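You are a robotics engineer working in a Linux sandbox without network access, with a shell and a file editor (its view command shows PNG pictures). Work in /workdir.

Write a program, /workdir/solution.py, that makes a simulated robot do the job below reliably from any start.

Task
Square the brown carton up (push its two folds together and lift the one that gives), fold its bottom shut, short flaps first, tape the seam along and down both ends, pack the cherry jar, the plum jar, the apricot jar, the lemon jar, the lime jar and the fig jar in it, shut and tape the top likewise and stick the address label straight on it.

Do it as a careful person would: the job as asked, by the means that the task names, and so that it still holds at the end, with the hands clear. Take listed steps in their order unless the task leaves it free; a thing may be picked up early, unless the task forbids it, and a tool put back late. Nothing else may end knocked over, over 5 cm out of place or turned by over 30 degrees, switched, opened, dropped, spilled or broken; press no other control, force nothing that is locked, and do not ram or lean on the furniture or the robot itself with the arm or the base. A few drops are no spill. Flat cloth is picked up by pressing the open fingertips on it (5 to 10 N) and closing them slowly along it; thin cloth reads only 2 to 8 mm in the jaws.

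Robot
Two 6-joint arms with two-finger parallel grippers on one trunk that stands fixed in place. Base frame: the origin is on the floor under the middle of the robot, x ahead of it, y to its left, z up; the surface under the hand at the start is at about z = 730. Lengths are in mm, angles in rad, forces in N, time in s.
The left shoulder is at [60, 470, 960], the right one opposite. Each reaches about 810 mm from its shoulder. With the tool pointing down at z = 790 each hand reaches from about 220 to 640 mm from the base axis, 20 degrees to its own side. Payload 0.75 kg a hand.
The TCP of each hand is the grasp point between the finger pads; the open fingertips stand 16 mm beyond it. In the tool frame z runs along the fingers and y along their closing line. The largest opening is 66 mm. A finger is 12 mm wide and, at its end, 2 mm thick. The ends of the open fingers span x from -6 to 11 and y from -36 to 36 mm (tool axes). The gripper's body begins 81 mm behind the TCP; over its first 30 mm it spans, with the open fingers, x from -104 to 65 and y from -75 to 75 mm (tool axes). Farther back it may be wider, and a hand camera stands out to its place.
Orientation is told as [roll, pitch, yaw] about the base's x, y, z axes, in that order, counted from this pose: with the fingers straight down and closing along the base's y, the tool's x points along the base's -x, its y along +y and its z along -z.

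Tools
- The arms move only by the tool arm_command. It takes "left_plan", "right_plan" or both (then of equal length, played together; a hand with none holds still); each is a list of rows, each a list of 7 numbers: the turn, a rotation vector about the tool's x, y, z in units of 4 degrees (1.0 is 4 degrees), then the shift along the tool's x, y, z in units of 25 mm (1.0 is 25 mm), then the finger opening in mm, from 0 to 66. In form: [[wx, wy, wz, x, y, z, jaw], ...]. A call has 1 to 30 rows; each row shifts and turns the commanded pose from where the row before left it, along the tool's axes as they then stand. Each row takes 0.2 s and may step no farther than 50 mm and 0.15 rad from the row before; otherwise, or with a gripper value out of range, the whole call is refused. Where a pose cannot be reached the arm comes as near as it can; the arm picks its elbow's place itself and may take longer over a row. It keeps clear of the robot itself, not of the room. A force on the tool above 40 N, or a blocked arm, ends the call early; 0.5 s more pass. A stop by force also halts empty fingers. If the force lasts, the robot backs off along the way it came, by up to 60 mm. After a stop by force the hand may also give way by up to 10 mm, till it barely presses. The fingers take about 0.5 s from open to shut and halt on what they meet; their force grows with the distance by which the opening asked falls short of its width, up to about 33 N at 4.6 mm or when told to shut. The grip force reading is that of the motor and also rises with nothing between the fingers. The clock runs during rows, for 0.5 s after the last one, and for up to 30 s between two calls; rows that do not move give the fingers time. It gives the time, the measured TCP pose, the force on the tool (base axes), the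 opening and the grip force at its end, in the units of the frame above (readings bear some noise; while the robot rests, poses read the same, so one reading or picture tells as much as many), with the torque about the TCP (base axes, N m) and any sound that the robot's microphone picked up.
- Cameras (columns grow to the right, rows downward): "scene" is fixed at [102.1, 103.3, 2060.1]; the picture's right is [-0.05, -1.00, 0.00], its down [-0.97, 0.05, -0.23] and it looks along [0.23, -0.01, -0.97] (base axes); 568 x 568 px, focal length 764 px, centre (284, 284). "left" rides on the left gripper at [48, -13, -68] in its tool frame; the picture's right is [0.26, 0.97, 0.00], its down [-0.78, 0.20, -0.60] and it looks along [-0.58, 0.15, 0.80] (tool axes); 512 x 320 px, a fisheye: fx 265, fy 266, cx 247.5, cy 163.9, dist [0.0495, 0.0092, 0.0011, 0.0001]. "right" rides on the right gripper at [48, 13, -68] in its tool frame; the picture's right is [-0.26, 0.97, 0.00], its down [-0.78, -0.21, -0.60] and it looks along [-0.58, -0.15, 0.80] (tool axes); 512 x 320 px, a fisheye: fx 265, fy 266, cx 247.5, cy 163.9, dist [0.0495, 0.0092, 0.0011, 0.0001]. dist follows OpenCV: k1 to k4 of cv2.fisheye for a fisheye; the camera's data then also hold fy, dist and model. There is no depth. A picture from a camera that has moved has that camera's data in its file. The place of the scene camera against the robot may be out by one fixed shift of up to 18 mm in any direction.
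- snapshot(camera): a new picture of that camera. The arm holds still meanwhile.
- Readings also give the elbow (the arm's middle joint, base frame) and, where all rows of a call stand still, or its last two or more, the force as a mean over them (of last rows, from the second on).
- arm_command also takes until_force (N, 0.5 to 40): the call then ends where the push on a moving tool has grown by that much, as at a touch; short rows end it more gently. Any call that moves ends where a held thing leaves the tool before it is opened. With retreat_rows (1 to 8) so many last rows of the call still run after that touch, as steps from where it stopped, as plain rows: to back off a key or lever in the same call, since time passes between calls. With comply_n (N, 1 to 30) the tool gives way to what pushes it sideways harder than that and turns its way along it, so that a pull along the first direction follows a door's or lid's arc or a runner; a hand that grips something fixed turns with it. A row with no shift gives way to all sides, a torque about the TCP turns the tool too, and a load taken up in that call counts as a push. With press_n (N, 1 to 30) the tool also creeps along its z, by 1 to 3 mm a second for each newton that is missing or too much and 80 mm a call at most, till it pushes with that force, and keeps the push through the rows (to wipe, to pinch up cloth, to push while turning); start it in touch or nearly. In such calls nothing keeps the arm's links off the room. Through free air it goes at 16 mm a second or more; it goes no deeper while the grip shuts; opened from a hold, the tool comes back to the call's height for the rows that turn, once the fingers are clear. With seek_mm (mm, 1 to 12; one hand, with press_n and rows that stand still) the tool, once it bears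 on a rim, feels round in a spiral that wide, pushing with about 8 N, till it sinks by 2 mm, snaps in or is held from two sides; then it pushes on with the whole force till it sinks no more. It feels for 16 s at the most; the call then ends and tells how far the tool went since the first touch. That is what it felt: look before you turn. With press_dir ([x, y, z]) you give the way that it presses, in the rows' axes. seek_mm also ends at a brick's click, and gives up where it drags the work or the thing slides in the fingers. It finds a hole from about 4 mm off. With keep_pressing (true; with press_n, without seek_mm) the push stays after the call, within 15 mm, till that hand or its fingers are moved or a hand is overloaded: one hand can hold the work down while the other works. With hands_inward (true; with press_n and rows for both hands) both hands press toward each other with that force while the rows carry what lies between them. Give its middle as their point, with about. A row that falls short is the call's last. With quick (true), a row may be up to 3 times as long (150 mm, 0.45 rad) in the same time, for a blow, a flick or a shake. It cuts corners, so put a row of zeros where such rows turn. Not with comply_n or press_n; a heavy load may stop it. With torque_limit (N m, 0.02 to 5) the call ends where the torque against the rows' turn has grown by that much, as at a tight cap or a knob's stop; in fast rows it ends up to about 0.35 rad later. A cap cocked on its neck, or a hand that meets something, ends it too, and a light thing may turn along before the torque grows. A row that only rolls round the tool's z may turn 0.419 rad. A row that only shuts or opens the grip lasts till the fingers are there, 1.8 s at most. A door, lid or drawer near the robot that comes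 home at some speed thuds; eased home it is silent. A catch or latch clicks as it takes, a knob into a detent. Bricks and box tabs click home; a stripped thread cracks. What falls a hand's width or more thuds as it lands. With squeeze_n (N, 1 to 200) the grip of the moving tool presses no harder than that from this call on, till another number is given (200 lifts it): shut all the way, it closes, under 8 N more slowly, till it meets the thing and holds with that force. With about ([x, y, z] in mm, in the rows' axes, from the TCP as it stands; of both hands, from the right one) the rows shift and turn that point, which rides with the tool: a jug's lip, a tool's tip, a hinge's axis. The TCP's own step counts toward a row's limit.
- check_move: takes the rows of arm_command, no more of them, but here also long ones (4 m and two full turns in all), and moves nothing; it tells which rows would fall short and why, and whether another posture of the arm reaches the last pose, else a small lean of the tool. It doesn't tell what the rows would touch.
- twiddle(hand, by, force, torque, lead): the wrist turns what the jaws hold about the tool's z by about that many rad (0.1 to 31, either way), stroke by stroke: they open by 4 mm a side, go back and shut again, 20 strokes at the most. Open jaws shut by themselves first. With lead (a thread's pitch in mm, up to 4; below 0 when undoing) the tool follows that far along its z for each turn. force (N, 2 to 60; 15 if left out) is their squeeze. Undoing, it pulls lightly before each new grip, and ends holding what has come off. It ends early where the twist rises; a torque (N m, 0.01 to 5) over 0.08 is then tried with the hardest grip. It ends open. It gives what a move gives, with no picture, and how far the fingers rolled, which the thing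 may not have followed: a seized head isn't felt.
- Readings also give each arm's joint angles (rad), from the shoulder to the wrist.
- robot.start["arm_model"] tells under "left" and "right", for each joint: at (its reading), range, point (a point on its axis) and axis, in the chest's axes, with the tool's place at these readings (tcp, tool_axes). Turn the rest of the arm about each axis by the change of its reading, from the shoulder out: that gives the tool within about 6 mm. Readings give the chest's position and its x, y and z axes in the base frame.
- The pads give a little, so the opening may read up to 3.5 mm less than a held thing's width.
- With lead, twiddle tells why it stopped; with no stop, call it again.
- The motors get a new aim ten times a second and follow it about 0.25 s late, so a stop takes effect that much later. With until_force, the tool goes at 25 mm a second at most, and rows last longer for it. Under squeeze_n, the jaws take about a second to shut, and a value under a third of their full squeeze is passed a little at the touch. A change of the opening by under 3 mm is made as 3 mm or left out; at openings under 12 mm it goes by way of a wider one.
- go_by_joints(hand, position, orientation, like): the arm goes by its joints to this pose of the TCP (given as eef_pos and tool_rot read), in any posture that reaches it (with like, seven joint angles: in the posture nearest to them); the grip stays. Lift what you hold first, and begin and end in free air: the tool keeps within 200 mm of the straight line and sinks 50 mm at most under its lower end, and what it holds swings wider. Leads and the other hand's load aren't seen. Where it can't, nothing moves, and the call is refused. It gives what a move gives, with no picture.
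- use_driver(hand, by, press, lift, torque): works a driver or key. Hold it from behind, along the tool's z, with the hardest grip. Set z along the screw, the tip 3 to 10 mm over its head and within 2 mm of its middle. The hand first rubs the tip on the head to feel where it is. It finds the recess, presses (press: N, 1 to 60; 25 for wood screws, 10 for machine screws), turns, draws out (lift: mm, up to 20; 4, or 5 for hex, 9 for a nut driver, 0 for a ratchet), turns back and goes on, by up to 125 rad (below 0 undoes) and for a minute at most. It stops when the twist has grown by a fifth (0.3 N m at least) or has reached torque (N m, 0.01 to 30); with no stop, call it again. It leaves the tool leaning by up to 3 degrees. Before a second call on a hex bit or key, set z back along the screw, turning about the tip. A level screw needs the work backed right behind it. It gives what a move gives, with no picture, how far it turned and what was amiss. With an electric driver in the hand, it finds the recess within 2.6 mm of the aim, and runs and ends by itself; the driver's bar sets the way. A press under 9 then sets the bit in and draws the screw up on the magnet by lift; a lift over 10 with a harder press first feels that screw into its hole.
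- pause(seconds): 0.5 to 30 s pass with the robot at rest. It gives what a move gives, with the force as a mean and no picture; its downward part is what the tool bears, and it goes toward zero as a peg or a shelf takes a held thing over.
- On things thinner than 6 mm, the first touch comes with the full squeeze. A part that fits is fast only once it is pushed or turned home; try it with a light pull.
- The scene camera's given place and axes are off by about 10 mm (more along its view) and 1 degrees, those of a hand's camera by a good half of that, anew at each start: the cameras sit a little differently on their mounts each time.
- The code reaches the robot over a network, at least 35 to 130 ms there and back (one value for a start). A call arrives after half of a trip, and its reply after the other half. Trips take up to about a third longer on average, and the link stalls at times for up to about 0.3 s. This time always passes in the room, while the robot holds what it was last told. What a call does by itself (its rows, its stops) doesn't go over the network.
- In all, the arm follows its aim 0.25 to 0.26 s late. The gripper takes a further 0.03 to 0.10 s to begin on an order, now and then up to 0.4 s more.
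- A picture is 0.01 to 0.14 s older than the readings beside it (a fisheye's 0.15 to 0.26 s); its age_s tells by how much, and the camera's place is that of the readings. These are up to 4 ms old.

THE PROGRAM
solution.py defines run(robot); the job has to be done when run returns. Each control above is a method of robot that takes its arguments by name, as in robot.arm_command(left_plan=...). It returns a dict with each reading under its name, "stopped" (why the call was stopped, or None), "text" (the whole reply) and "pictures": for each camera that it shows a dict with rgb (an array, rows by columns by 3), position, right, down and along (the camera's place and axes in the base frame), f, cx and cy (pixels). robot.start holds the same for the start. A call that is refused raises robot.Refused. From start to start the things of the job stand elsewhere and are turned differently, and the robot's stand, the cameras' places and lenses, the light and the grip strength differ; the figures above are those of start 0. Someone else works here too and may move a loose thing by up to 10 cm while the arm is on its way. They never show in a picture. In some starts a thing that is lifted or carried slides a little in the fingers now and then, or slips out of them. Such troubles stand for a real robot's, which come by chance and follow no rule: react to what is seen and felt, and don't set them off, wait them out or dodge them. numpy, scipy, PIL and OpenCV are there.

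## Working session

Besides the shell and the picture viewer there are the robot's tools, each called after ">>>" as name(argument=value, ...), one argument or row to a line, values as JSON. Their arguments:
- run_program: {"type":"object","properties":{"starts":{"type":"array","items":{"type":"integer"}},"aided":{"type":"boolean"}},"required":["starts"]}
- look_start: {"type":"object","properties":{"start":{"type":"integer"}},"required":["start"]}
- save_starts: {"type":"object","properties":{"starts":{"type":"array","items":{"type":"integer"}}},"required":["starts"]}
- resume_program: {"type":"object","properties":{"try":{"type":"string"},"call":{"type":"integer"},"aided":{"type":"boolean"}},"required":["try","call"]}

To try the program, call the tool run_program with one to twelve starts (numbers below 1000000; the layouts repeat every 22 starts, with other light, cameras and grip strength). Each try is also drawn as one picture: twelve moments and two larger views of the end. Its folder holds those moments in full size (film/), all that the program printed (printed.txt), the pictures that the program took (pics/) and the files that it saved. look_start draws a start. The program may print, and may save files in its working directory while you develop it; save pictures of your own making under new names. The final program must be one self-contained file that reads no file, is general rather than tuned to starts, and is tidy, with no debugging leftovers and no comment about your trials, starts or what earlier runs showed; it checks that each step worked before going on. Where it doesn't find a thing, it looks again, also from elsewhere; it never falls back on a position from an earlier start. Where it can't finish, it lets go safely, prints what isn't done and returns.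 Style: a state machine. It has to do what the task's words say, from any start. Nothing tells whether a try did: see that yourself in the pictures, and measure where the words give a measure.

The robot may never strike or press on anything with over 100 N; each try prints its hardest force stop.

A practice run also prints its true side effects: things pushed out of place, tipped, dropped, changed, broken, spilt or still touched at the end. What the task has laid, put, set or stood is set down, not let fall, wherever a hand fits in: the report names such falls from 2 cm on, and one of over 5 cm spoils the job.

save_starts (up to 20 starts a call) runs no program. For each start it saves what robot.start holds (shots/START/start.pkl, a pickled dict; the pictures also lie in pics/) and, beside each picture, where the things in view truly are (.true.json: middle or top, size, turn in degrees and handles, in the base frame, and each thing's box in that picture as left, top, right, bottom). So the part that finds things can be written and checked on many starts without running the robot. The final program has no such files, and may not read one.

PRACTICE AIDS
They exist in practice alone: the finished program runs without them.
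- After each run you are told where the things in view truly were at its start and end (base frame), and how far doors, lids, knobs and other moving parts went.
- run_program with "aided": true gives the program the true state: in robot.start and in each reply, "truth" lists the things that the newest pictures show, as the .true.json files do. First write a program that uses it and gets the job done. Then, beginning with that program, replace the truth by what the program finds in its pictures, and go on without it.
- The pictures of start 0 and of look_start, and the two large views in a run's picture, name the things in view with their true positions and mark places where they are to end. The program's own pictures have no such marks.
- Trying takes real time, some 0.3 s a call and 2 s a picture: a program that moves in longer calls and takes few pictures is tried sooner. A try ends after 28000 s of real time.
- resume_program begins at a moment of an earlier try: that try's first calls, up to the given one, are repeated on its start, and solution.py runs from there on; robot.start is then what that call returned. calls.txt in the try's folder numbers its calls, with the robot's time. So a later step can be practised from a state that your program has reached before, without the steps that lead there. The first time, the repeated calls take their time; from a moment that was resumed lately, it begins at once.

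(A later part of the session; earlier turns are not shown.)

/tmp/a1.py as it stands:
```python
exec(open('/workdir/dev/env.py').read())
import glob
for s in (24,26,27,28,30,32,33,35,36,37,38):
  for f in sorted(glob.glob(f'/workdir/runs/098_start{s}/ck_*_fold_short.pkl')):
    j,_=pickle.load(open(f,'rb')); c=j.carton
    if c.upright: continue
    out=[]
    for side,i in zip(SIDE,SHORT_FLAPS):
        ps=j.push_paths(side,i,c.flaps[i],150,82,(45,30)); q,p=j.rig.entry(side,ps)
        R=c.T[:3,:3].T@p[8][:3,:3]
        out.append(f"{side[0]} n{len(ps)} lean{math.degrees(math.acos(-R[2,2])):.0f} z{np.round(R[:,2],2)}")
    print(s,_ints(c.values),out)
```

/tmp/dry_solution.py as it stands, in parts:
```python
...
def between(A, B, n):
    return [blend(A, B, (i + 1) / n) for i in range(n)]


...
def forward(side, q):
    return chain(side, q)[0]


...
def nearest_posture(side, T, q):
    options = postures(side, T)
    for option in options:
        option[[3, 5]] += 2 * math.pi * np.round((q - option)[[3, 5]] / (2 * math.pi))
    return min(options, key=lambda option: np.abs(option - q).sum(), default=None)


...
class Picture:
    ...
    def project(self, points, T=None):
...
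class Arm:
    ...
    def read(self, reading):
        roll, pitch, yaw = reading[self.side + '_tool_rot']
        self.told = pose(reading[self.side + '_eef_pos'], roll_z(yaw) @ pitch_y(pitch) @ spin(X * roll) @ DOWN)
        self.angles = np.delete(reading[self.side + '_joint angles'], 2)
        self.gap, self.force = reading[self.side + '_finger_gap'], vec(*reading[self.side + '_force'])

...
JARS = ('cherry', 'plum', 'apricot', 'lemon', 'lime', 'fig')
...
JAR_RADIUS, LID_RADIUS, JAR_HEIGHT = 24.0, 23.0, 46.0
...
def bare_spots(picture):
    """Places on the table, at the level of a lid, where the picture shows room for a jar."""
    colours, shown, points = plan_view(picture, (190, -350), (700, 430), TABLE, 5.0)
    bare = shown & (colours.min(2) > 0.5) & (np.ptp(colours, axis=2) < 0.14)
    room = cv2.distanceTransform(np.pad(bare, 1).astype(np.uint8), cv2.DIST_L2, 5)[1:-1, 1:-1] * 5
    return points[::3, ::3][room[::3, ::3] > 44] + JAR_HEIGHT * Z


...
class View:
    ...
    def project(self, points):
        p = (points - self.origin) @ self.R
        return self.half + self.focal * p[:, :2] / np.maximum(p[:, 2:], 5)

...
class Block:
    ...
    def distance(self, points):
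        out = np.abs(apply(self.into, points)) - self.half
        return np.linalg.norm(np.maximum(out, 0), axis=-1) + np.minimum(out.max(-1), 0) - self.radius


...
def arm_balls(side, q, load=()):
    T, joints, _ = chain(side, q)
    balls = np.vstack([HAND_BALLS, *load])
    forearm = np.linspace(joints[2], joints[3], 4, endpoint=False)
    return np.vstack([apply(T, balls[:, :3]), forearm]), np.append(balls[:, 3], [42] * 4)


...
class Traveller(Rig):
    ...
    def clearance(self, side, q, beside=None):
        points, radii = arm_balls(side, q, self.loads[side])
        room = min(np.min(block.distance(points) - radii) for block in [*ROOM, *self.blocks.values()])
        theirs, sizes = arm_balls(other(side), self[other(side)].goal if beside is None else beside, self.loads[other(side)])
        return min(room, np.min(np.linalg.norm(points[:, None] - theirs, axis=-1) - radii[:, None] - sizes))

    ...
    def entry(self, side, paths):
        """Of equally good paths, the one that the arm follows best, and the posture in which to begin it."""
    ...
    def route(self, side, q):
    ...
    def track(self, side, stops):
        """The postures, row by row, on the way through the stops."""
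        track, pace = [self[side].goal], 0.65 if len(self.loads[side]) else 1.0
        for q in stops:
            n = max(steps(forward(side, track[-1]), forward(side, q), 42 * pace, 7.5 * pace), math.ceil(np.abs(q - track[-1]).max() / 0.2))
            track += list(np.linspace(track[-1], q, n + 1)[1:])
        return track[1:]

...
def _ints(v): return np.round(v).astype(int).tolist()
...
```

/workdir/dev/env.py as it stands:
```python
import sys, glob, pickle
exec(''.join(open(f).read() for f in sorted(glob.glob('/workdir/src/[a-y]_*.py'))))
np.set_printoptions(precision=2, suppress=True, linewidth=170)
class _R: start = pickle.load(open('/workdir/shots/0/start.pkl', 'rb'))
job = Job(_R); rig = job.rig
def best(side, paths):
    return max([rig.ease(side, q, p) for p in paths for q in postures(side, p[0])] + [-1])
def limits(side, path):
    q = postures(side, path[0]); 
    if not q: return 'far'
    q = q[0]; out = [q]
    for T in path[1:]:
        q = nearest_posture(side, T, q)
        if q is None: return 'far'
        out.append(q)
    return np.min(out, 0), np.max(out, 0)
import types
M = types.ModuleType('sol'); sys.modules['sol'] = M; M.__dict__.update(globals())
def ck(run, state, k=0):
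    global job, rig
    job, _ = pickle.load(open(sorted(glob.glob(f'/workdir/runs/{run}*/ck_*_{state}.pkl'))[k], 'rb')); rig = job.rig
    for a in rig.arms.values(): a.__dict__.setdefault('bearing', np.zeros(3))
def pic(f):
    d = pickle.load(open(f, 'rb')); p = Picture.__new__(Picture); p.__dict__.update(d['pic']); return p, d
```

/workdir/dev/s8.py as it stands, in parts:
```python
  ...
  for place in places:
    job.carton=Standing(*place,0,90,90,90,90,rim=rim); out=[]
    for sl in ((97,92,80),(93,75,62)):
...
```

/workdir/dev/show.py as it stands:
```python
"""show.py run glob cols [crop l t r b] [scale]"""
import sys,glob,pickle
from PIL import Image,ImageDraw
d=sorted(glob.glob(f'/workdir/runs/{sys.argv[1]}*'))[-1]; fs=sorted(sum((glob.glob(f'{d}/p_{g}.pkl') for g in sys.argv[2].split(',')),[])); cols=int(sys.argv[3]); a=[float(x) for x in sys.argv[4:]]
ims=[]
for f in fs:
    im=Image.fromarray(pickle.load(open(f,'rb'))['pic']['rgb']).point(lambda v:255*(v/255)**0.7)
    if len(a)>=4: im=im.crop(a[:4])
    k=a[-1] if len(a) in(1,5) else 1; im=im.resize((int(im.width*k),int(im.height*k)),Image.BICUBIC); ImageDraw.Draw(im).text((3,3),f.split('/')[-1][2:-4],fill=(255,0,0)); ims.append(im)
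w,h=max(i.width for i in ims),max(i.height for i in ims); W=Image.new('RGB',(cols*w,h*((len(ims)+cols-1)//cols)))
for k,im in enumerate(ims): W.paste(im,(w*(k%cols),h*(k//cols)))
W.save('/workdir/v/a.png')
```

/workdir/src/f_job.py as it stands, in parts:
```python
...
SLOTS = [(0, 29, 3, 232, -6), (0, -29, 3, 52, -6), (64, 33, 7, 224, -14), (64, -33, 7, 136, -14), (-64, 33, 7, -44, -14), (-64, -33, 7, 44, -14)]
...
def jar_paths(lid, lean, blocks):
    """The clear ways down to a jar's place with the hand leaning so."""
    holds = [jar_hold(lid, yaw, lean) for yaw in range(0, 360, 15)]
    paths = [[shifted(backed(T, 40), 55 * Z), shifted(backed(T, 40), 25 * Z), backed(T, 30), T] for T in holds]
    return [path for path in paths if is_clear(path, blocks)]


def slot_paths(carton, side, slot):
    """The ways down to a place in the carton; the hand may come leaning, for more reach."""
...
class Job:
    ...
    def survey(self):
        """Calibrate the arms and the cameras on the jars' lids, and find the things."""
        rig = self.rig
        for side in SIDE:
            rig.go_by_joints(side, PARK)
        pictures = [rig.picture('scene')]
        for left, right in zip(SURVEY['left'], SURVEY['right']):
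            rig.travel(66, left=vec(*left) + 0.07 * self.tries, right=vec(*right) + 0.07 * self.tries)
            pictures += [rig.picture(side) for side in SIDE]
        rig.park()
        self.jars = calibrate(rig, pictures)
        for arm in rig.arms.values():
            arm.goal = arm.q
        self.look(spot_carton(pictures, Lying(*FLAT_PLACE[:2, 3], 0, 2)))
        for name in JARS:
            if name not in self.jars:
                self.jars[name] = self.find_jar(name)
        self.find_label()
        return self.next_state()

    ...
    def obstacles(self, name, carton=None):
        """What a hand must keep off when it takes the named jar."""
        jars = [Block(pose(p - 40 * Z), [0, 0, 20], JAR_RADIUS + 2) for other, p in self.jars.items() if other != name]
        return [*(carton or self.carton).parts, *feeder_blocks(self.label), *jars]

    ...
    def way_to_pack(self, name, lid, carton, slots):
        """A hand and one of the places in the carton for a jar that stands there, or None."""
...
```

```bash
cd /workdir && printf '\ndef _ints(v): return np.round(v).astype(int).tolist()\n' >> dev/env.py; timeout 300 python3 /tmp/a1.py; python3 dev/show.py 098_start36 258,278 2 150 150 450 450 2.5 2>&1 | tail -1; ls runs/098_start36/p_2[5-7]*
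```

```text
24 [350, 117, 50, -6, 18, -4, 18, 2] ['l n1 lean40 z[-0.64  0.07 -0.77]', 'r n1 lean40 z[ 0.64 -0.07 -0.77]']
26 [349, 117, 50, -6, 21, -3, 16, 1] ['l n1 lean40 z[-0.63  0.06 -0.77]', 'r n1 lean40 z[ 0.64 -0.06 -0.77]']
27 [350, 117, 51, -7, 19, -4, 19, 1] ['l n1 lean40 z[-0.64  0.07 -0.77]', 'r n1 lean40 z[ 0.64 -0.07 -0.77]']
28 [346, 113, 50, -6, 20, -4, 16, 1] ['l n1 lean40 z[-0.63  0.07 -0.77]', 'r n1 lean40 z[ 0.64 -0.07 -0.77]']
30 [351, 116, 49, -4, 17, -3, 18, 1] ['l n1 lean40 z[-0.64  0.05 -0.77]', 'r n1 lean40 z[ 0.64 -0.05 -0.77]']
32 [352, 116, 48, -4, 20, -3, 18, 1] ['l n1 lean40 z[-0.64  0.04 -0.77]', 'r n1 lean40 z[ 0.64 -0.04 -0.77]']
32 [359, 122, 47, -2, 84, -2, 64, 0] ['l n1 lean36 z[-0.58  0.02 -0.81]', 'r n1 lean37 z[ 0.6  -0.02 -0.8 ]']
33 [350, 121, 52, -7, 18, 1, 18, 0] ['l n1 lean40 z[-0.64  0.08 -0.77]', 'r n1 lean40 z[ 0.64 -0.08 -0.77]']
35 [349, 118, 50, -7, 54, -4, 17, 1] ['l n1 lean38 z[-0.61  0.07 -0.79]', 'r n1 lean40 z[ 0.64 -0.08 -0.77]']
36 [348, 115, 49, -5, 17, -4, 17, 1] ['l n1 lean40 z[-0.64  0.06 -0.77]', 'r n1 lean40 z[ 0.64 -0.06 -0.77]']
36 [343, 112, 48, -2, 56, -1, 52, 0] ['l n1 lean37 z[-0.61  0.03 -0.79]', 'r n1 lean38 z[ 0.61 -0.03 -0.79]']
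36 [336, 103, 47, -2, 56, -1, 61, 0] ['l n1 lean37 z[-0.61  0.03 -0.79]', 'r n1 lean37 z[ 0.6  -0.03 -0.8 ]']
37 [348, 119, 51, -6, 19, -4, 16, 1] ['l n1 lean40 z[-0.64  0.07 -0.77]', 'r n1 lean40 z[ 0.64 -0.07 -0.77]']
38 [350, 115, 49, -4, 19, -2, 19, 1] ['l n1 lean40 z[-0.64  0.05 -0.77]', 'r n1 lean40 z[ 0.64 -0.05 -0.77]']
ValueError: max() iterable argument is empty
runs/098_start36/p_251_scene.pkl
runs/098_start36/p_258_scene.pkl
runs/098_start36/p_266_left.pkl
runs/098_start36/p_267_right.pkl
runs/098_start36/p_271_scene.pkl
runs/098_start36/p_278_scene.pkl
```

```bash
cd /workdir && cat > /tmp/a2.py <<'E'
exec(open('/workdir/dev/env.py').read())
def load(f):
    global job, rig
    job,_=pickle.load(open('/workdir/runs/'+f,'rb')); rig=job.rig
for f in ('098_start36/ck_602_pack.pkl','098_start36/ck_687_pack.pkl'):
    load(f); c=job.carton; print(_ints(c.values),{k:_ints(v[:2]) for k,v in job.jars.items()}, _ints(job.label[:3,3]))
    free=[slot for slot in SLOTS if all(np.linalg.norm(p[:2]-slot[:2])>45 for p in job.packed.values())]
    for name in JARS:
        if name in job.jars and (way:=job.way_to_pack(name,job.jars[name],c,free)): break
    side,slot=way; print(name,way)
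    q,path=rig.entry(side,jar_paths(job.jars[name],slot[-1],job.obstacles(name)))
    def cl(side,q):
        pts,r=arm_balls(side,q,rig.loads[side]); d=np.array([b.distance(pts)-r for b in c.parts]); k=np.unravel_index(d.argmin(),d.shape); return f'{d.min():.0f}(p{k[0]}b{k[1]})'
    stops=rig.route(side,q); print('to jar',len(stops),[cl(side,p) for p in rig.track(side,stops)][-10:])
    qq=q; o=[]
    for A,B in zip(path,path[1:]):
        for T in between(A,B,3): qq=nearest_posture(side,T,qq); o.append(cl(side,qq))
    print('down',o, 'hand x',np.round(path[0][:3,0],2))
    rig[side].goal=q; rig.loads[side]=[[0,0,17,30]]
    q2,p2=rig.entry(side,slot_paths(c,side,slot)); stops=rig.route(side,q2)
    print(len(stops), rig.clearance(side,q), rig.clearance(side,q2), [cl(side,p) for p in rig.track(side,stops)])
    print([_ints(forward(side,p)[:3,3]) for p in [q]+stops])
E
timeout 300 python3 /tmp/a2.py
```

```text
[348, 6, 44, 1, -49, -41, -44, -40] {'lemon': [310, -215], 'lime': [550, 100], 'fig': [536, -47]} [645, -77, 805]
lemon ('right', (64, -33, 7, 136, -14))
to jar 1 ['185(p3b1)', '159(p3b1)', '134(p3b1)', '110(p3b1)', '87(p3b1)', '68(p3b1)', '49(p4b3)', '28(p4b3)', '16(p4b3)']
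down ['19(p4b3)', '23(p4b3)', '17(p4b5)', '12(p4b5)', '10(p4b5)', '13(p4b5)', '16(p4b5)', '20(p4b5)', '25(p4b5)'] hand x [-0.84  0.49  0.24]
2 -10.377457661832182 5.371946329553396 ['20(p4b3)', '31(p4b1)', '43(p4b1)', '37(p4b1)', '32(p4b11)', '24(p4b11)', '16(p4b11)', '9(p4b11)', '3(p4b11)', '-2(p4b11)', '-4(p4b11)', '-5(p4b11)', '-5(p4b11)', '-5(p4b11)', '-5(p4b11)', '-5(p4b11)', '-4(p4b11)', '-2(p4b11)', '-1(p4b11)', '2(p4b11)', '4(p4b11)', '7(p4b11)', '11(p4b11)', '15(p4b11)', '19(p4b11)', '23(p4b11)', '27(p4b11)', '31(p4b11)', '36(p4b11)', '41(p4b11)', '46(p4b11)', '50(p4b11)', '56(p4b11)', '61(p4b11)']
[[321, -221, 864], [321, -221, 940], [415, 27, 953]]
[355, 7, 46, 1, -47, -41, -44, -56] {'lime': [550, 100], 'fig': [536, -47]} [645, -77, 805]Traceback (most recent call last):
  File "/tmp/a2.py", line 10, in <module>
    side,slot=way; print(name,way)
    ^^^^^^^^^
TypeError: cannot unpack non-iterable NoneType object
```

```bash
cd /workdir && grep -v '^     #' runs/098_start43/log.txt | grep -E '^[a-zA-Z]|look|jar|note' | cut -c1-170 | head -50; cat runs/098_start43/printed.txt | head; cat > /tmp/a3.py <<'E'
exec(open('/workdir/dev/env.py').read())
import json
ims=[]
for run,f in (('098_start43',None),('098_start36',None)):
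    f=sorted(glob.glob(f'/workdir/runs/{run}/p_*_scene.pkl'))[1]
    p,d=pic(f); im=cv2.resize(p.rgb,None,fx=1.5,fy=1.5)
    for s in bare_spots(p):
        u=p.project(s-JAR_HEIGHT*Z)*1.5; cv2.circle(im,tuple(int(a) for a in u),2,(0,255,0),-1)
    ims.append(im[:760,:852])
    print({k:(_ints(v.get('centre',[0])),v.get('size')) for k,v in d['truth'].items() if not any(w in k for w in ('flap','wall','jar','carton','inside'))})
cv2.imwrite('/workdir/v/a.png',np.hstack(ims)[...,::-1])
E
timeout 300 python3 /tmp/a3.py
```

```text
survey @0
  [48] look 24-30 [0.96] L[444,412,16,2] err[-3.9,-0.1,0.0,0.0]
make_room @31
  [58] at jar R e[1,0,1] 1d F[-4,-6,2] g66 L[444,412,16,2]
  [72] jar down R e[-6,-2,-6] 2d F[-8,-3,21] g47 L[444,412,16,2]
make_room @54
  [86] at jar R e[2,-1,3] 1d F[-4,-6,3] g66 L[429,411,21,2] t[0.02,0.97,-0.23]
  note: ['stopped in row 4 (right hand): the force on the tool passed its limit at 40 N (the readings are from after the stop); the commanded pose is now the me']
TROUBLE make_room a move was cut short: stopped in row 4 (right hand): the force on the tool passed its limit at 40 N (the readings are from after the stop); the comman [
recover @67
return_jar @71
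  [110] jar down R e[0,1,1] 0d F[-4,-6,0] g46 L[429,411,21,2] t[0.02,0.97,-0.23]
  [121] look 79-87 [0.96] L[444,414,16,2] err[-3.7,1.1,0.2,0.0]
make_room @87
  [130] at jar R e[2,-2,1] 1d F[-3,-6,2] g66 L[429,411,21,2] t[0.02,0.97,-0.23]
  note: ['stopped in row 1 (right hand): the force on the tool passed its limit at 40 N (the readings are from after the stop); the commanded pose is now the me']
TROUBLE make_room a move was cut short: stopped in row 1 (right hand): the force on the tool passed its limit at 40 N (the readings are from after the stop); the comman [
recover @103
return_jar @107
  [155] jar down R e[0,1,0] 1d F[-3,-5,2] g46 L[429,411,21,2] t[0.02,0.97,-0.23]
  [166] look 114-122 [0.96] L[443,414,16,2] err[-4.9,2.3,0.0,0.0]
make_room @122
  [176] at jar R e[6,1,6] 1d F[-3,-5,2] g66 L[429,411,21,2] t[0.02,0.97,-0.23]
  note: ['stopped in row 4 (right hand): the force on the tool passed its limit at 40 N (the readings are from after the stop); the commanded pose is now the me']
TROUBLE make_room a move was cut short: stopped in row 4 (right hand): the force on the tool passed its limit at 40 N (the readings are from after the stop); the comman [
recover @136
return_jar @140
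  [198] jar down R e[1,2,0] 0d F[-2,-6,1] g46 L[429,411,21,2] t[0.02,0.97,-0.23]
  [209] look 146-154 [0.96] L[443,413,16,2] err[-4.9,1.4,0.6,0.0]
make_room @154
  [220] at jar R e[3,5,3] 1d F[-4,-5,3] g66 L[429,411,21,2] t[0.02,0.97,-0.23]
  note: ['stopped in row 1 (right hand): the force on the tool passed its limit at 40 N (the readings are from after the stop); the commanded pose is now the me']
TROUBLE make_room a move was cut short: stopped in row 1 (right hand): the force on the tool passed its limit at 40 N (the readings are from after the stop); the comman [
recover @169
return_jar @173
  [244] jar down R e[-1,1,-1] 0d F[-3,-5,0] g46 L[429,411,21,2] t[0.02,0.97,-0.23]
  [255] look 181-189 [0.96] L[443,411,16,2] err[-4.9,-0.6,0.4,0.0]
make_room @189
  [269] at jar R e[-1,2,2] 1d F[-1,-3,2] g66 L[429,411,21,2] t[0.02,0.97,-0.23]
  note: ['stopped in row 4 (right hand): the force on the tool passed its limit at 40 N (the readings are from after the stop); the commanded pose is now the me']
TROUBLE make_room a move was cut short: stopped in row 4 (right hand): the force on the tool passed its limit at 40 N (the readings are from after the stop); the comman [
recover @207
return_jar @211
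  [294] jar down R e[-1,3,0] 1d F[-4,-5,3] g46 L[429,411,21,2] t[0.02,0.97,-0.23]
  [305] look 220-228 [0.96] L[443,413,16,2] err[-4.4,1.4,0.4,0.0]
make_room @228
  [315] at jar R e[1,-1,0] 0d F[-3,-6,2] g66 L[429,411,21,2] t[0.02,0.97,-0.23]
  note: ['stopped in row 4 (right hand): the force on the tool passed its limit at 40 N (the readings are from after the stop); the commanded pose is now the me']
TROUBLE make_room a move was cut short: stopped in row 4 (right hand): the force on the tool passed its limit at 40 N (the readings are from after the stop); the comman [
make_room: a move was cut short: stopped in row 4 (right hand): the force on the tool passed its limit at 40 N (the readings are from after the stop); the commanded pose is now the measured one
make_room: a move was cut short: stopped in row 1 (right hand): the force on the tool passed its limit at 40 N (the readings are from after the stop); the commanded pose is now the measured one
make_room: a move was cut short: stopped in row 4 (right hand): the force on the tool passed its limit at 40 N (the readings are from after the stop); the commanded pose is now the measured one
make_room: a move was cut short: stopped in row 1 (right hand): the force on the tool passed its limit at 40 N (the readings are from after the stop); the commanded pose is now the measured one
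make_room: a move was cut short: stopped in row 4 (right hand): the force on the tool passed its limit at 40 N (the readings are from after the stop); the commanded pose is now the measured one
make_room: a move was cut short: stopped in row 4 (right hand): the force on the tool passed its limit at 40 N (the readings are from after the stop); the commanded pose is now the measured one
stopped make_room
{'address label': ([639, 68, 805], [76.0, 114.0, 0.0]), 'thyme name plate': ([330, -360, 754], [44.0, 4.0, 36.0]), 'chives name plate': ([330, -285, 754], [44.0, 4.0, 36.0]), 'label rack': ([330, -360, 738], [220.0, 40.0, 16.0]), 'growing cup': ([345, -185, 752], [51.0, 51.0, 44.0]), 'planter trough': ([446, -390, 761], [280.0, 104.0, 62.0])}
{'address label': ([640, -84, 805], [76.0, 114.0, 0.0]), 'growing cup': ([385, -285, 752], [51.0, 51.0, 44.0]), 'label rack': ([280, -460, 738], [220.0, 40.0, 16.0])}
```

View /workdir/v/a.png

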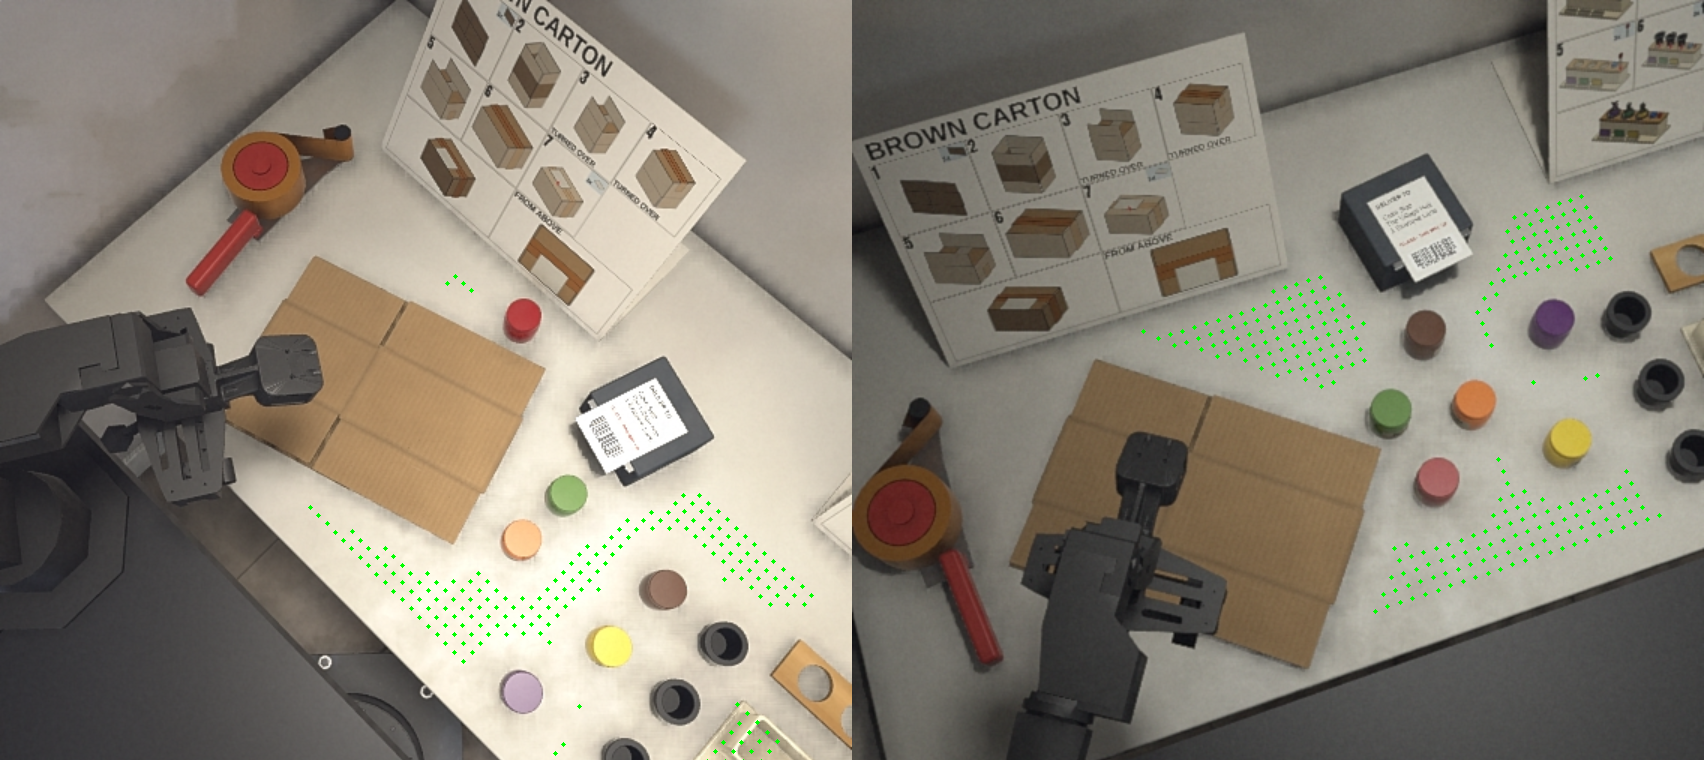

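>>> save_starts(
  starts=[100,101,102,103,104,105,106,107,108,109,110,111,112,113,114,115,116,117,118,119],
)

```text
shots/100: start.pkl, pics/000_scene.true.json, pics/000_right.true.json, pics/000_left.true.json
shots/101: start.pkl, pics/000_scene.true.json, pics/000_right.true.json, pics/000_left.true.json
shots/102: start.pkl, pics/000_scene.true.json, pics/000_right.true.json, pics/000_left.true.json
shots/103: start.pkl, pics/000_scene.true.json, pics/000_right.true.json, pics/000_left.true.json
shots/104: start.pkl, pics/000_scene.true.json, pics/000_right.true.json, pics/000_left.true.json
shots/105: start.pkl, pics/000_scene.true.json, pics/000_right.true.json, pics/000_left.true.json
shots/106: start.pkl, pics/000_scene.true.json, pics/000_right.true.json, pics/000_left.true.json
shots/107: start.pkl, pics/000_scene.true.json, pics/000_right.true.json, pics/000_left.true.json
shots/108: start.pkl, pics/000_scene.true.json, pics/000_right.true.json, pics/000_left.true.json
shots/109: start.pkl, pics/000_scene.true.json, pics/000_right.true.json, pics/000_left.true.json
shots/110: start.pkl, pics/000_scene.true.json, pics/000_right.true.json, pics/000_left.true.json
shots/111: start.pkl, pics/000_scene.true.json, pics/000_right.true.json, pics/000_left.true.json
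shots/112: start.pkl, pics/000_scene.true.json, pics/000_right.true.json, pics/000_left.true.json
shots/113: start.pkl, pics/000_scene.true.json, pics/000_right.true.json, pics/000_left.true.json
shots/114: start.pkl, pics/000_scene.true.json, pics/000_right.true.json, pics/000_left.true.json
shots/115: start.pkl, pics/000_scene.true.json, pics/000_right.true.json, pics/000_left.true.json
shots/116: start.pkl, pics/000_scene.true.json, pics/000_right.true.json, pics/000_left.true.json
shots/117: start.pkl, pics/000_scene.true.json, pics/000_right.true.json, pics/000_left.true.json
shots/118: start.pkl, pics/000_scene.true.json, pics/000_right.true.json, pics/000_left.true.json
shots/119: start.pkl, pics/000_scene.true.json, pics/000_right.true.json, pics/000_left.true.json
```

```bash
cd /workdir && cat > /tmp/a4.py <<'E'
exec(open('/workdir/dev/env.py').read())
ims=[]
for s in [14]+list(range(100,120)):
    st=pickle.load(open(f'/workdir/shots/{s}/start.pkl','rb')); p=Picture('scene',st['pictures']['scene'])
    print(s,s%22,_ints(p.T[:3,3]),np.round(p.T[:3,2],2),_ints(p.focal),p.rgb.shape)
    im=cv2.resize(p.rgb,(240,240)); cv2.putText(im,str(s),(4,20),0,0.7,(255,255,0),2); ims.append(im)
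cv2.imwrite('/workdir/v/a.png',np.vstack([np.hstack(ims[i:i+7]) for i in (0,7,14)])[...,::-1])
E
timeout 300 python3 /tmp/a4.py
```

```text
14 14 [-500, -1780, 2164] [ 0.38  0.74 -0.55] [780, 780] (568, 568, 3)
100 12 [250, 208, 1754] [ 0.22 -0.1  -0.97] [454, 454] (568, 568, 3)
101 13 [161, 23, 1748] [ 0.22  0.06 -0.97] [600, 600] (568, 568, 3)
102 14 [296, 360, 1698] [ 0.15 -0.22 -0.96] [513, 513] (568, 568, 3)
103 15 [94, 137, 2063] [ 0.25 -0.01 -0.97] [780, 780] (568, 568, 3)
104 16 [-35, -102, 1992] [ 0.35  0.15 -0.92] [780, 780] (568, 568, 3)
105 17 [80, 97, 1741] [ 0.3  -0.07 -0.95] [549, 549] (568, 568, 3)
106 18 [110, 376, 2086] [ 0.18 -0.23 -0.96] [630, 630] (568, 568, 3)
107 19 [252, -61, 1758] [ 0.15  0.24 -0.96] [559, 559] (568, 568, 3)
108 20 [89, 39, 1730] [ 0.31  0.   -0.95] [635, 635] (568, 568, 3)
109 21 [175, 348, 2090] [ 0.21 -0.09 -0.97] [714, 714] (568, 568, 3)
110 0 [224, 221, 1722] [ 0.18 -0.13 -0.98] [456, 456] (568, 568, 3)
111 1 [70, 426, 2099] [ 0.35 -0.21 -0.91] [761, 761] (568, 568, 3)
112 2 [217, 282, 1728] [ 0.22 -0.18 -0.96] [505, 505] (568, 568, 3)
113 3 [284, 256, 1720] [ 0.19 -0.16 -0.97] [488, 488] (568, 568, 3)
114 4 [34, 60, 2053] [ 0.31  0.02 -0.95] [780, 780] (568, 568, 3)
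115 5 [254, 226, 1770] [ 0.12 -0.18 -0.98] [451, 451] (568, 568, 3)
116 6 [262, -64, 1720] [ 0.1   0.2  -0.97] [529, 529] (568, 568, 3)
117 7 [242, 171, 1719] [ 0.15 -0.07 -0.99] [552, 552] (568, 568, 3)
118 8 [76, 168, 2099] [ 0.22 -0.04 -0.97] [756, 756] (568, 568, 3)
119 9 [80, 228, 1678] [ 0.24 -0.2  -0.95] [494, 494] (568, 568, 3)
```

View /workdir/v/a.png

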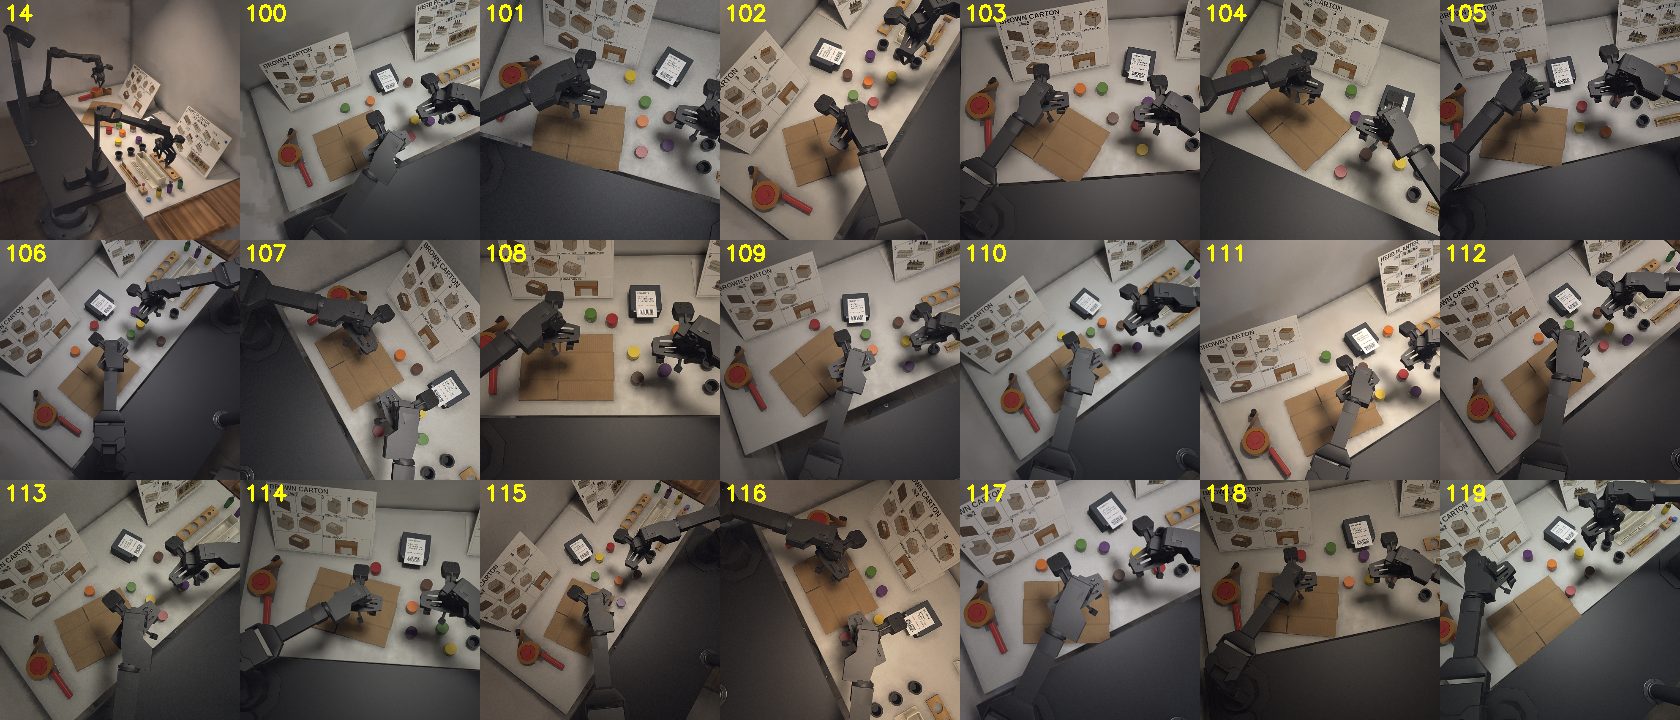

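```bash
cd /workdir && cat dev/tp.py; python3 dev/tp.py 098 | cut -c1-330
```

```text
import sys,re,glob
for d in sorted(glob.glob(f'/workdir/runs/{sys.argv[1]}*')):
    heard=''; out=''
    for l in open(d+'/log.txt'):
        if l.startswith('tape @'): out=f"{d.split('start')[1]:>3} {l.strip()[5:]} "
        if 'note:' in l and 'heard' in l: heard+=''.join(w[0].upper() for w in re.findall('rip|snap',l))
        m=re.match(r'\s+\[\d+\] \(([-\d.]+),([-\d.]+)\) f(-?\d+)',l)
        if m:
            u,h,f=float(m[1]),float(m[2]),abs(int(m[3])); r=re.search(r'roller\[(-?\d+),(-?\d+),(-?\d+)\]',l)
            if abs(abs(u)-120.5)<0.1: out+=f"{'N' if u<0 else 'F'}{f}"+(f"({r[2]},{r[3]})" if r and heard else '')+f"{heard} "
            elif heard: out+=f"T{f'({r[1]},{r[2]})' if r else int(u)}{heard} "
            heard=''
        g=re.search(r'droop (\d+)(?: err(\S+))?',l)
        if g and out: out+=f"d{g[1]}{'!' if g[2] and abs(float(g[2].split('][')[1].split(',')[1]))>4 else ''} "
        if '] heard ' in l or l.startswith('TROUBLE') and out: print(out); out=''
 24 @275 d50 N6(-1,-49)R N9(-3,-23)R N9(-5,-2)R d50 T(-99,2)R T(-79,2)R T(-13,2)RR T(50,2)RR T(110,2)RR d51 F6(-1,-10)R F9(0,-34)R F9(0,-53)R F9(1,-54)S 
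 24 @705 d44 N6(8,-48)R N9(7,-29)R N9(5,-10)R d44 T(-97,5)R T(-78,6)R T(-12,6)RR T(53,8)RR T(110,4)RR d45 F6(5,-10)R F9(0,-31)R F9(-1,-50)R F9(1,-55)S 
 26 @241 d53 N6(-12,-47)R N9(-10,-26)R N9(-11,-8)R d53 T(-98,-10)R T(-81,-9)R T(-14,-10)RR T(53,-5)RR T(114,-1)RR d53 F6 F9(-2,-13)R F12(0,-32)R F12(0,-55)R F12(4,-53)S 
 26 @694 d55 N6(4,-53)R N9(0,-31)R N9(0,-10)R d55 T(-98,3)R T(-77,4)R T(-15,4)RR T(49,4)RR T(105,4)RR d55 F6(2,-16)R F9(0,-38)R F9(0,-58)R F9(1,-56)SRS 
 27 @377 d53 N6(-2,-49)R N9(0,-24)R N9(0,-5)R d54 T(-97,3)R T(-78,3)R T(-12,1)RR T(51,3)RR T(106,1)RR d54 F6(2,-7)R F9(-1,-23)R F9(-2,-46)R F9(0,-49)S 
 28 @332 d53 N6 N9(1,-45)R N12(0,-24)R N12(1,-5)R d52 T(-96,4)R T(-79,4)R T(-9,3)RR T(54,5)RR d53 F6 F9(2,-10)SR F12(3,-31)R F12(3,-53)R F12(8,-53)S 
 28 @515 d53 N6(6,-49)R N9(4,-23)R N9(5,-3)R d53 T(-95,4)R T(-74,4)R T(-7,3)RR T(56,5)RR T(113,5)R d53 F6 F9(6,-11)R F12(5,-29)R F12(6,-53)R F12(10,-53)S 
 28 @993 d52 N6 N9(4,-50)R N12(4,-32)R N12(3,-14)R d51 T(-95,8)R T(-76,9)R T(-9,10)RR T(51,13)RR T(109,15)R d51 F6(8,-13)R F9(5,-38)R F9(6,-59)RSR F9(8,-56)S 
 30 @331 d41 N6(-1,-53)R N9(-5,-33)R N9(-5,-14)R d44 T(-92,-4)R T(-72,-4)R T(-31,-3)RR T(52,-2)RRR T(115,-3)RR d45 F6(-2,-13)R F9(-5,-31)R F9(-6,-55)R F9(-5,-54)S 
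 30 @778 d35 N6(0,-52)R N9(-1,-33)R N9(-2,-14)R d38 T(-96,4)R T(-77,5)R T(-13,3)RR T(48,6)RR T(99,1)RR d38 F6(-2,-11)R F9(-1,-34)R F9(-4,-58)R F9(-4,-56)SRS 
 32 @296 d43 N6 N9 N12(4,-53)R N15 N18 N21 N15 N18 N21 T(-96,-9)SR T(-76,-8)R T(-30,-9)RR T(46,-10)RRR T(101,-8)RR F6(-2,-16)R F9(1,-35)R F9(2,-58)R F9(4,-56)S 
 32 @417 d40 N6(1,-54)R N9(0,-34)R N9(-2,-14)R d42 T(-90,0)R T(-69,3)R T(-12,1)RRR T(55,3)RR T(117,6)R d41 F6(-1,-6)R F9(-1,-24)R F9(-2,-46)R F9(0,-52)S 
 32 @828 d39 N6(1,-56)R N9(-1,-36)R N9(-2,-18)R d41 T(-96,2)R T(-73,2)R T(-8,1)RR T(54,5)RR T(118,5)R d41 F6(0,-3)R F9(5,-33)R F9(3,-58)R F9(6,-56)SRS 
 33 @289 d38 N6(11,-52)R N9(8,-32)R N9(9,-12)R d42 T(-1,20)S d39 F6(7,-4)R F9(5,-24)R F9(5,-49)R F9 F12(4,-43)S 
 33 @413 d40 N6(-2,-52)R N9(-5,-31)R N9(-6,-14)R d42 T(-93,-4)R T(-71,-3)R T(-35,-5)RR T(57,-1)RRR T(115,0)R d41 F6(-8,-6)R F9(-9,-27)R F9(-7,-48)R F9(-8,-51)S 
 35 @319 d41 N6(8,-51)R N9(5,-30)R N9(5,-11)R d43 T(-97,5)R T(-77,5)R T(-12,3)RR T(55,3)RR T(113,2)R d42 F6(-1,-11)R F9(-1,-26)R F9(1,-49)R F9(3,-52)S 
 35 @741 d38 N6(8,-53)R N9(5,-36)R N9(6,-17)R d41 T(-76,8)R T(-9,8)RR T(51,6)RR T(108,9)R d41 F6(3,-9)R F9(2,-30)R F9(3,-53)R F9(3,-57)SRS 
 36 @384 d51 N6 N9 N12(-2,-55)R N15(-2,-34)R N15(1,-15)R d50 T(-99,2)R T(-78,-2)R T(-13,1)RR T(50,1)R T(102,-4)RR d50 F6 F9(1,-22)R F12(-1,-41)R F12 F15 F18 F12(0,-56)S 
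 37 @292 d52 N6(0,-51)R N9(-3,-26)R N9(-1,-7)R d52 T(-96,-2)R T(-74,-2)R T(-11,-3)RR T(53,-2)RR T(113,0)R d52 F6(-4,-9)R F9(-5,-28)R F9(-5,-51)R F9(-6,-54)S 
 37 @696 d52 N6(4,-49)R N9(5,-33)R N9(4,-16)R d52 T(-96,6)R T(-14,5)RR T(51,8)RR d52 F6(4,-17)SR F9(3,-35)R F9(3,-55)R F9(3,-56)SRS 
 37 @783 d51 N6(3,-51)R N9(1,-33)R N9(2,-13)R d52 T(-95,5)R T(-74,6)R T(-10,6)RR T(49,8)RR T(104,6)RR d51 F6(1,-11)R F9(0,-25)R F9(0,-47)R F9(1,-55)S 
 38 @299 d40 N6(0,-51)R N9(-6,-28)R N9(-4,-8)R d43 T(-97,2)R T(-75,3)R T(-10,1)RR T(56,3)RR T(117,4)R d43 F6(-2,-5)R F9(-1,-26)R F9(-2,-51)R F9(-1,-51)S 
```

```bash
cd /workdir && for a in "28 332" "37 696" "33 289" "32 296"; do set -- $a; echo "== $a"; grep -v '^     #' runs/098_start$1/log.txt | grep -A52 -m1 "^tape @$2" | grep -v note: | grep -E '\((-?[0-9]+,14.5|112,24|-120.5,.*|-95,24)\)' | sed -E 's/ g[0-9]+//g; s/ t\[[^ ]*\]//; s/,90,90,90,90//; s/,0,[0-9]+,[0-9]+,[0-9]+,[0-9]+\]/]/' | cut -c9-170; done
```

```text
== 28 332
(-120.5,-50) f-6 {} L e[1,-1,3] 1d F[-1,-11,-3] R e[4,0,-5] 1d F[-1,1,28] S[338,49,39] roller[-119,2,-46] h97 ax[1,1]
(-120.5,-50) f-9 {'rip': 1} L e[5,2,7] 1d F[-3,4,-7] R e[4,0,-5] 1d F[-1,0,28] S[338,49,39] roller[-119,1,-45] h95 ax[1,1]
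(-120.5,-27) f-12 {'rip': 1} L e[7,1,5] 1d F[-5,4,-8] R e[4,0,-4] 1d F[-1,1,28] S[338,49,39] roller[-119,0,-24] h95 ax[0,1]
(-120.5,-8) f-12 {'rip': 1} L e[7,2,5] 1d F[-6,4,-9] R e[4,0,-4] 1d F[0,0,28] S[338,49,39] roller[-120,1,-5] h94 ax[0,1]
(-95,24) f0 {} L e[-2,-2,0] 0d F[3,-10,1] R e[4,0,-4] 1d F[-2,-1,29] S[338,49,39] roller[-101,7,23] h92 ax[1,2]
(-95,24) f0 {} L e[-2,-1,2] 1d F[0,0,-8] R e[4,0,-4] 1d F[-1,-1,28] S[338,49,39] roller[-98,4,28] h93 ax[1,1]
(-95,14.5) f0 {'rip': 1} L e[3,0,-2] 1d F[2,-9,4] R e[4,0,-4] 1d F[-1,-1,28] S[338,49,39,0] roller[-96,4,14] h93 ax[0,1]
(-93,14.5) f0 {'rip': 1} L e[1,0,-2] 0d F[2,-7,3] R e[4,0,-4] 1d F[-1,0,28] S[338,49,39,0] roller[-95,4,14] h93 ax[0,1]
(-70,14.5) f0 {'rip': 2} L e[-2,-2,-2] 0d F[1,-8,6] R e[4,0,-4] 1d F[-1,0,29] S[338,49,39,0] roller[-79,4,14] h92 ax[1,1]
(-10,14.5) f0 {'rip': 3} L e[2,1,-3] 1d F[2,-7,4] R e[5,0,-5] 1d F[0,-1,28] S[338,49,39] roller[-9,3,14] h87 ax[1,2]
(50,14.5) f0 {'rip': 1} L e[2,3,-4] 1d F[-2,2,-5] R e[2,-1,-4] 1d F[-3,-2,26] S[338,49,39,0] roller[54,5,14] h84 ax[1,2]
(102,14.5) f0 {'rip': 1} L e[6,5,-9] 1d F[-5,5,-8] R e[3,-1,-4] 1d F[-3,-2,27] S[338,49,39,0] roller[114,5,9] h82 ax[1,2]
(112,24) f0 {} L e[3,6,5] 1d F[-7,4,-8] R e[3,-1,-4] 1d F[-3,-2,27] S[338,49,39,0] roller[122,-1,33] h77 ax[0,0]
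== 37 696
 (-120.5,-50) f-6 {'rip': 1} L e[-1,-1,0] 0d F[-4,-2,-4] R e[-3,1,-4] 0d F[-4,-2,27] S[368,25,39] roller[-120,4,-49] h96 ax[0,1]
 (-120.5,-27) f-9 {'rip': 1} L e[3,0,-6] 1d F[-3,-6,-7] R e[-3,1,-4] 0d F[-3,-1,27] S[368,25,39] roller[-120,5,-33] h94 ax[0,2]
 (-120.5,-8) f-9 {'rip': 1} L e[4,1,-7] 1d F[-3,-4,-9] R e[-3,1,-4] 0d F[0,1,28] S[368,25,39] roller[-120,4,-16] h94 ax[0,2]
 (-95,24) f0 {} L e[-2,-2,-5] 1d F[2,-11,-2] R e[-3,1,-4] 0d F[-2,1,27] S[368,25,39] roller[-98,8,17] h92 ax[0,2]
 (-95,24) f0 {} L e[0,-1,-2] 1d F[-1,2,-6] R e[-3,1,-4] 0d F[-1,1,27] S[368,25,39] roller[-93,7,23] h92 ax[0,2]
 (-95,14.5) f0 {} L e[1,1,0] 1d F[2,-8,-2] R e[-3,1,-4] 0d F[-1,2,27] S[368,25,39] roller[-95,4,15] h91 ax[-1,1]
 (-93,14.5) f0 {'rip': 1} L e[-1,0,-3] 0d F[2,-9,1] R e[0,0,-5] 0d F[5,4,28] S[368,25,39,0] roller[-96,6,12] h91 ax[0,1]
 (-70,14.5) f0 {'rip': 1} L e[-2,-1,-2] 0d F[2,-8,4] R e[0,0,-5] 0d F[4,2,28] S[368,25,39,0] roller[-76,5,11] h91 ax[0,1]
 (-10,14.5) f0 {'rip': 2} L e[-1,0,-3] 0d F[3,-5,2] R e[0,-1,-5] 0d F[4,2,28] S[368,25,39,0] roller[-14,5,12] h85 ax[0,1]
 (50,14.5) f0 {'rip': 1} L e[-3,1,-3] 1d F[0,0,-2] R e[-1,-3,-5] 0d F[-1,-2,25] S[368,25,39,0] roller[51,8,12] h84 ax[0,2]
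 (102,14.5) f0 {'rip': 1} L e[-1,-1,-3] 1d F[-6,4,-2] R e[-1,-3,-5] 0d F[0,1,26] S[368,25,39,0] roller[103,6,12] h81 ax[0,2]
 (112,24) f0 {} L e[-1,1,7] 1d F[-6,3,-7] R e[0,-3,-5] 0d F[-1,0,26] S[368,25,39,0] roller[116,3,31] h77 ax[0,1]
== 33 289
(-120.5,-50) f-6 {'rip': 1} L e[2,1,0] 1d F[-2,-10,-3] R e[0,1,-2] 1d F[-1,2,28] S[338,30,35] roller[-120,11,-52] h92 ax[1,0]
(-120.5,-27) f-9 {'rip': 1} L e[6,2,-1] 1d F[-4,-3,-10] R e[0,1,-2] 1d F[-1,2,29] S[338,30,35] roller[-120,8,-32] h91 ax[1,-1]
(-120.5,-8) f-9 {'rip': 1} L e[5,1,-1] 1d F[-4,-4,-9] R e[1,1,-2] 1d F[-1,3,28] S[338,30,35] roller[-120,9,-12] h91 ax[1,-1]
(-95,24) f0 {} L e[0,-1,4] 1d F[1,-9,-2] R e[1,1,-2] 1d F[-1,2,29] S[338,30,35] roller[-97,4,25] h89 ax[2,-3]
(-95,24) f0 {} L e[0,1,5] 1d F[-1,8,-8] R e[1,1,-2] 1d F[-1,2,28] S[338,30,35] roller[-89,16,30] h91 ax[2,1]
(-95,14.5) f0 {} L e[-2,-1,0] 0d F[0,-2,2] R e[3,-1,-2] 1d F[0,0,29] S[338,30,35] roller[-92,15,15] h91 ax[2,1]
(-93,14.5) f0 {} L e[-2,-3,-2] 0d F[-1,-5,5] R e[3,-1,-2] 1d F[0,0,28] S[338,30,35] roller[-89,21,15] h92 ax[2,3]
(-70,14.5) f0 {} L e[-2,-2,-2] 0d F[0,-8,5] R e[3,-1,-2] 1d F[-1,1,28] S[338,30,35] roller[-67,21,14] h92 ax[1,3]
(-10,14.5) f0 {'snap': 1} L e[1,0,-2] 0d F[2,-6,3] R e[3,-1,-2] 1d F[0,0,28] S[338,30,35] roller[-1,20,14] h86 ax[1,4]
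(50,14.5) f0 {} L e[5,2,-1] 0d F[-5,4,-4] R e[1,-1,-2] 0d F[-1,0,26] S[337,31,35,0] roller[65,19,14] h84 ax[1,4]
(102,14.5) f0 {} L e[6,3,-6] 1d F[-6,3,-6] R e[1,-1,-2] 1d F[-1,0,26] S[337,31,35] roller[120,20,9] h81 ax[2,5]
(112,24) f0 {} L e[6,5,6] 1d F[-6,3,-8] R e[1,-1,-2] 1d F[-1,0,26] S[337,31,35] roller[133,16,29] h78 ax[2,3]
== 32 296
(-120.5,-50) f-6 {} L e[3,1,-4] 1d F[-4,-5,-4] R e[2,-1,-3] 1d F[6,8,29] S[346,34,35] roller[-118,6,-57] h93 ax[0,0]
(-120.5,-50) f-9 {} L e[5,2,-3] 1d F[-5,3,-7] R e[2,-1,-3] 1d F[5,6,28] S[346,34,35] roller[-120,5,-57] h91 ax[0,0]
(-120.5,-50) f-12 {'rip': 1} L e[6,1,1] 1d F[-6,0,-5] R e[2,-1,-3] 1d F[5,7,29] S[346,34,35] roller[-119,4,-53] h92 ax[0,0]
(-120.5,-27) f-15 {} L e[11,2,-2] 2d F[-6,-4,-9] R e[2,-2,-3] 1d F[5,6,29] S[347,35,35] roller[-121,8,-35] h90 ax[-1,2]
(-120.5,-27) f-18 {} L e[14,3,1] 2d F[-6,-5,-6] R e[3,-2,-2] 1d F[4,5,29] S[348,35,35] roller[-120,6,-32] h90 ax[-1,2]
(-120.5,-27) f-21 {} L e[18,5,3] 3d F[-9,0,-6] R e[3,-2,-2] 1d F[2,5,28] S[348,35,35] roller[-120,10,-31] h89 ax[-1,4]
(-120.5,-8) f-15 {} L e[20,6,-2] 4d F[-3,-2,-9] R e[3,-2,-2] 1d F[1,2,28] S[348,35,35] roller[-119,12,-17] h88 ax[-1,4]
(-120.5,-8) f-18 {} L e[18,6,0] 3d F[-6,-3,-7] R e[3,-2,-2] 1d F[3,2,29] S[348,35,35] roller[-119,12,-15] h89 ax[-1,4]
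(-120.5,-8) f-21 {} L e[18,6,2] 3d F[-8,2,-6] R e[3,-3,-2] 1d F[2,3,28] S[350,36,35,-1,90,90,90,88] roller[-119,11,-13] h89 ax[-1,4]
(-95,24) f0 {} L e[1,-1,2] 0d F[1,-8,0] R e[3,-3,-3] 1d F[1,1,28] S[347,34,35,-1,90,90,90,88] roller[-95,-6,16] h90 ax[1,-5]
(-95,24) f0 {} L e[2,0,1] 0d F[2,-6,-1] R e[4,-3,-3] 1d F[2,1,28] S[347,34,35,-1,90,90,90,88] roller[-94,-7,16] h90 ax[1,-5]
(-95,14.5) f0 {'rip': 1,'snap': 1} L e[-1,1,9] 1d F[2,-6,2] R e[4,-3,-3] 1d F[0,0,26] S[347,34,35,-1,90,90,90,89] roller[-96,-9,15] h91 ax[1,-7]
(-93,14.5) f0 {'rip': 1,'snap': 1} L e[-2,1,9] 1d F[0,-6,8] R e[4,-3,-3] 1d F[1,0,26] S[347,34,35,-1,92,90,92,89] roller[-96,-9,15] h90 ax[1,-7]
(-70,14.5) f0 {'rip': 2,'snap': 1} L e[-3,0,9] 2d F[0,-5,10] R e[4,-3,-3] 1d F[1,0,26] S[347,34,35,-1,94,91,93,89] roller[-76,-8,15] h90 ax[1,-6]
(-10,14.5) f0 {'rip': 3,'snap': 1} L e[-10,-5,8] 2d F[-2,-9,8] R e[6,-4,-3] 1d F[4,4,26] S[346,35,35,-1,95,91,94,90] roller[-30,-9,15] h82 ax[0,-6]
(50,14.5) f0 {'rip': 1} L e[2,0,7] 2d F[-5,2,5] R e[5,-1,-3] 1d F[1,1,25] S[346,36,35,-1,92,90,92,90] roller[46,-10,15] h80 ax[-1,-5]
(102,14.5) f0 {'rip': 2} L e[3,1,6] 1d F[-5,2,5] R e[5,0,-3] 1d F[0,0,26] S[346,36,35,-1,92,90,92,90] roller[101,-8,14] h77 ax[-1,-5]
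(112,24) f0 {} L e[4,6,3] 1d F[-7,4,-8] R e[5,0,-3] 1d F[0,-1,25] S[346,36,35,-1] roller[122,-4,21] h76 ax[-1,-4]
```

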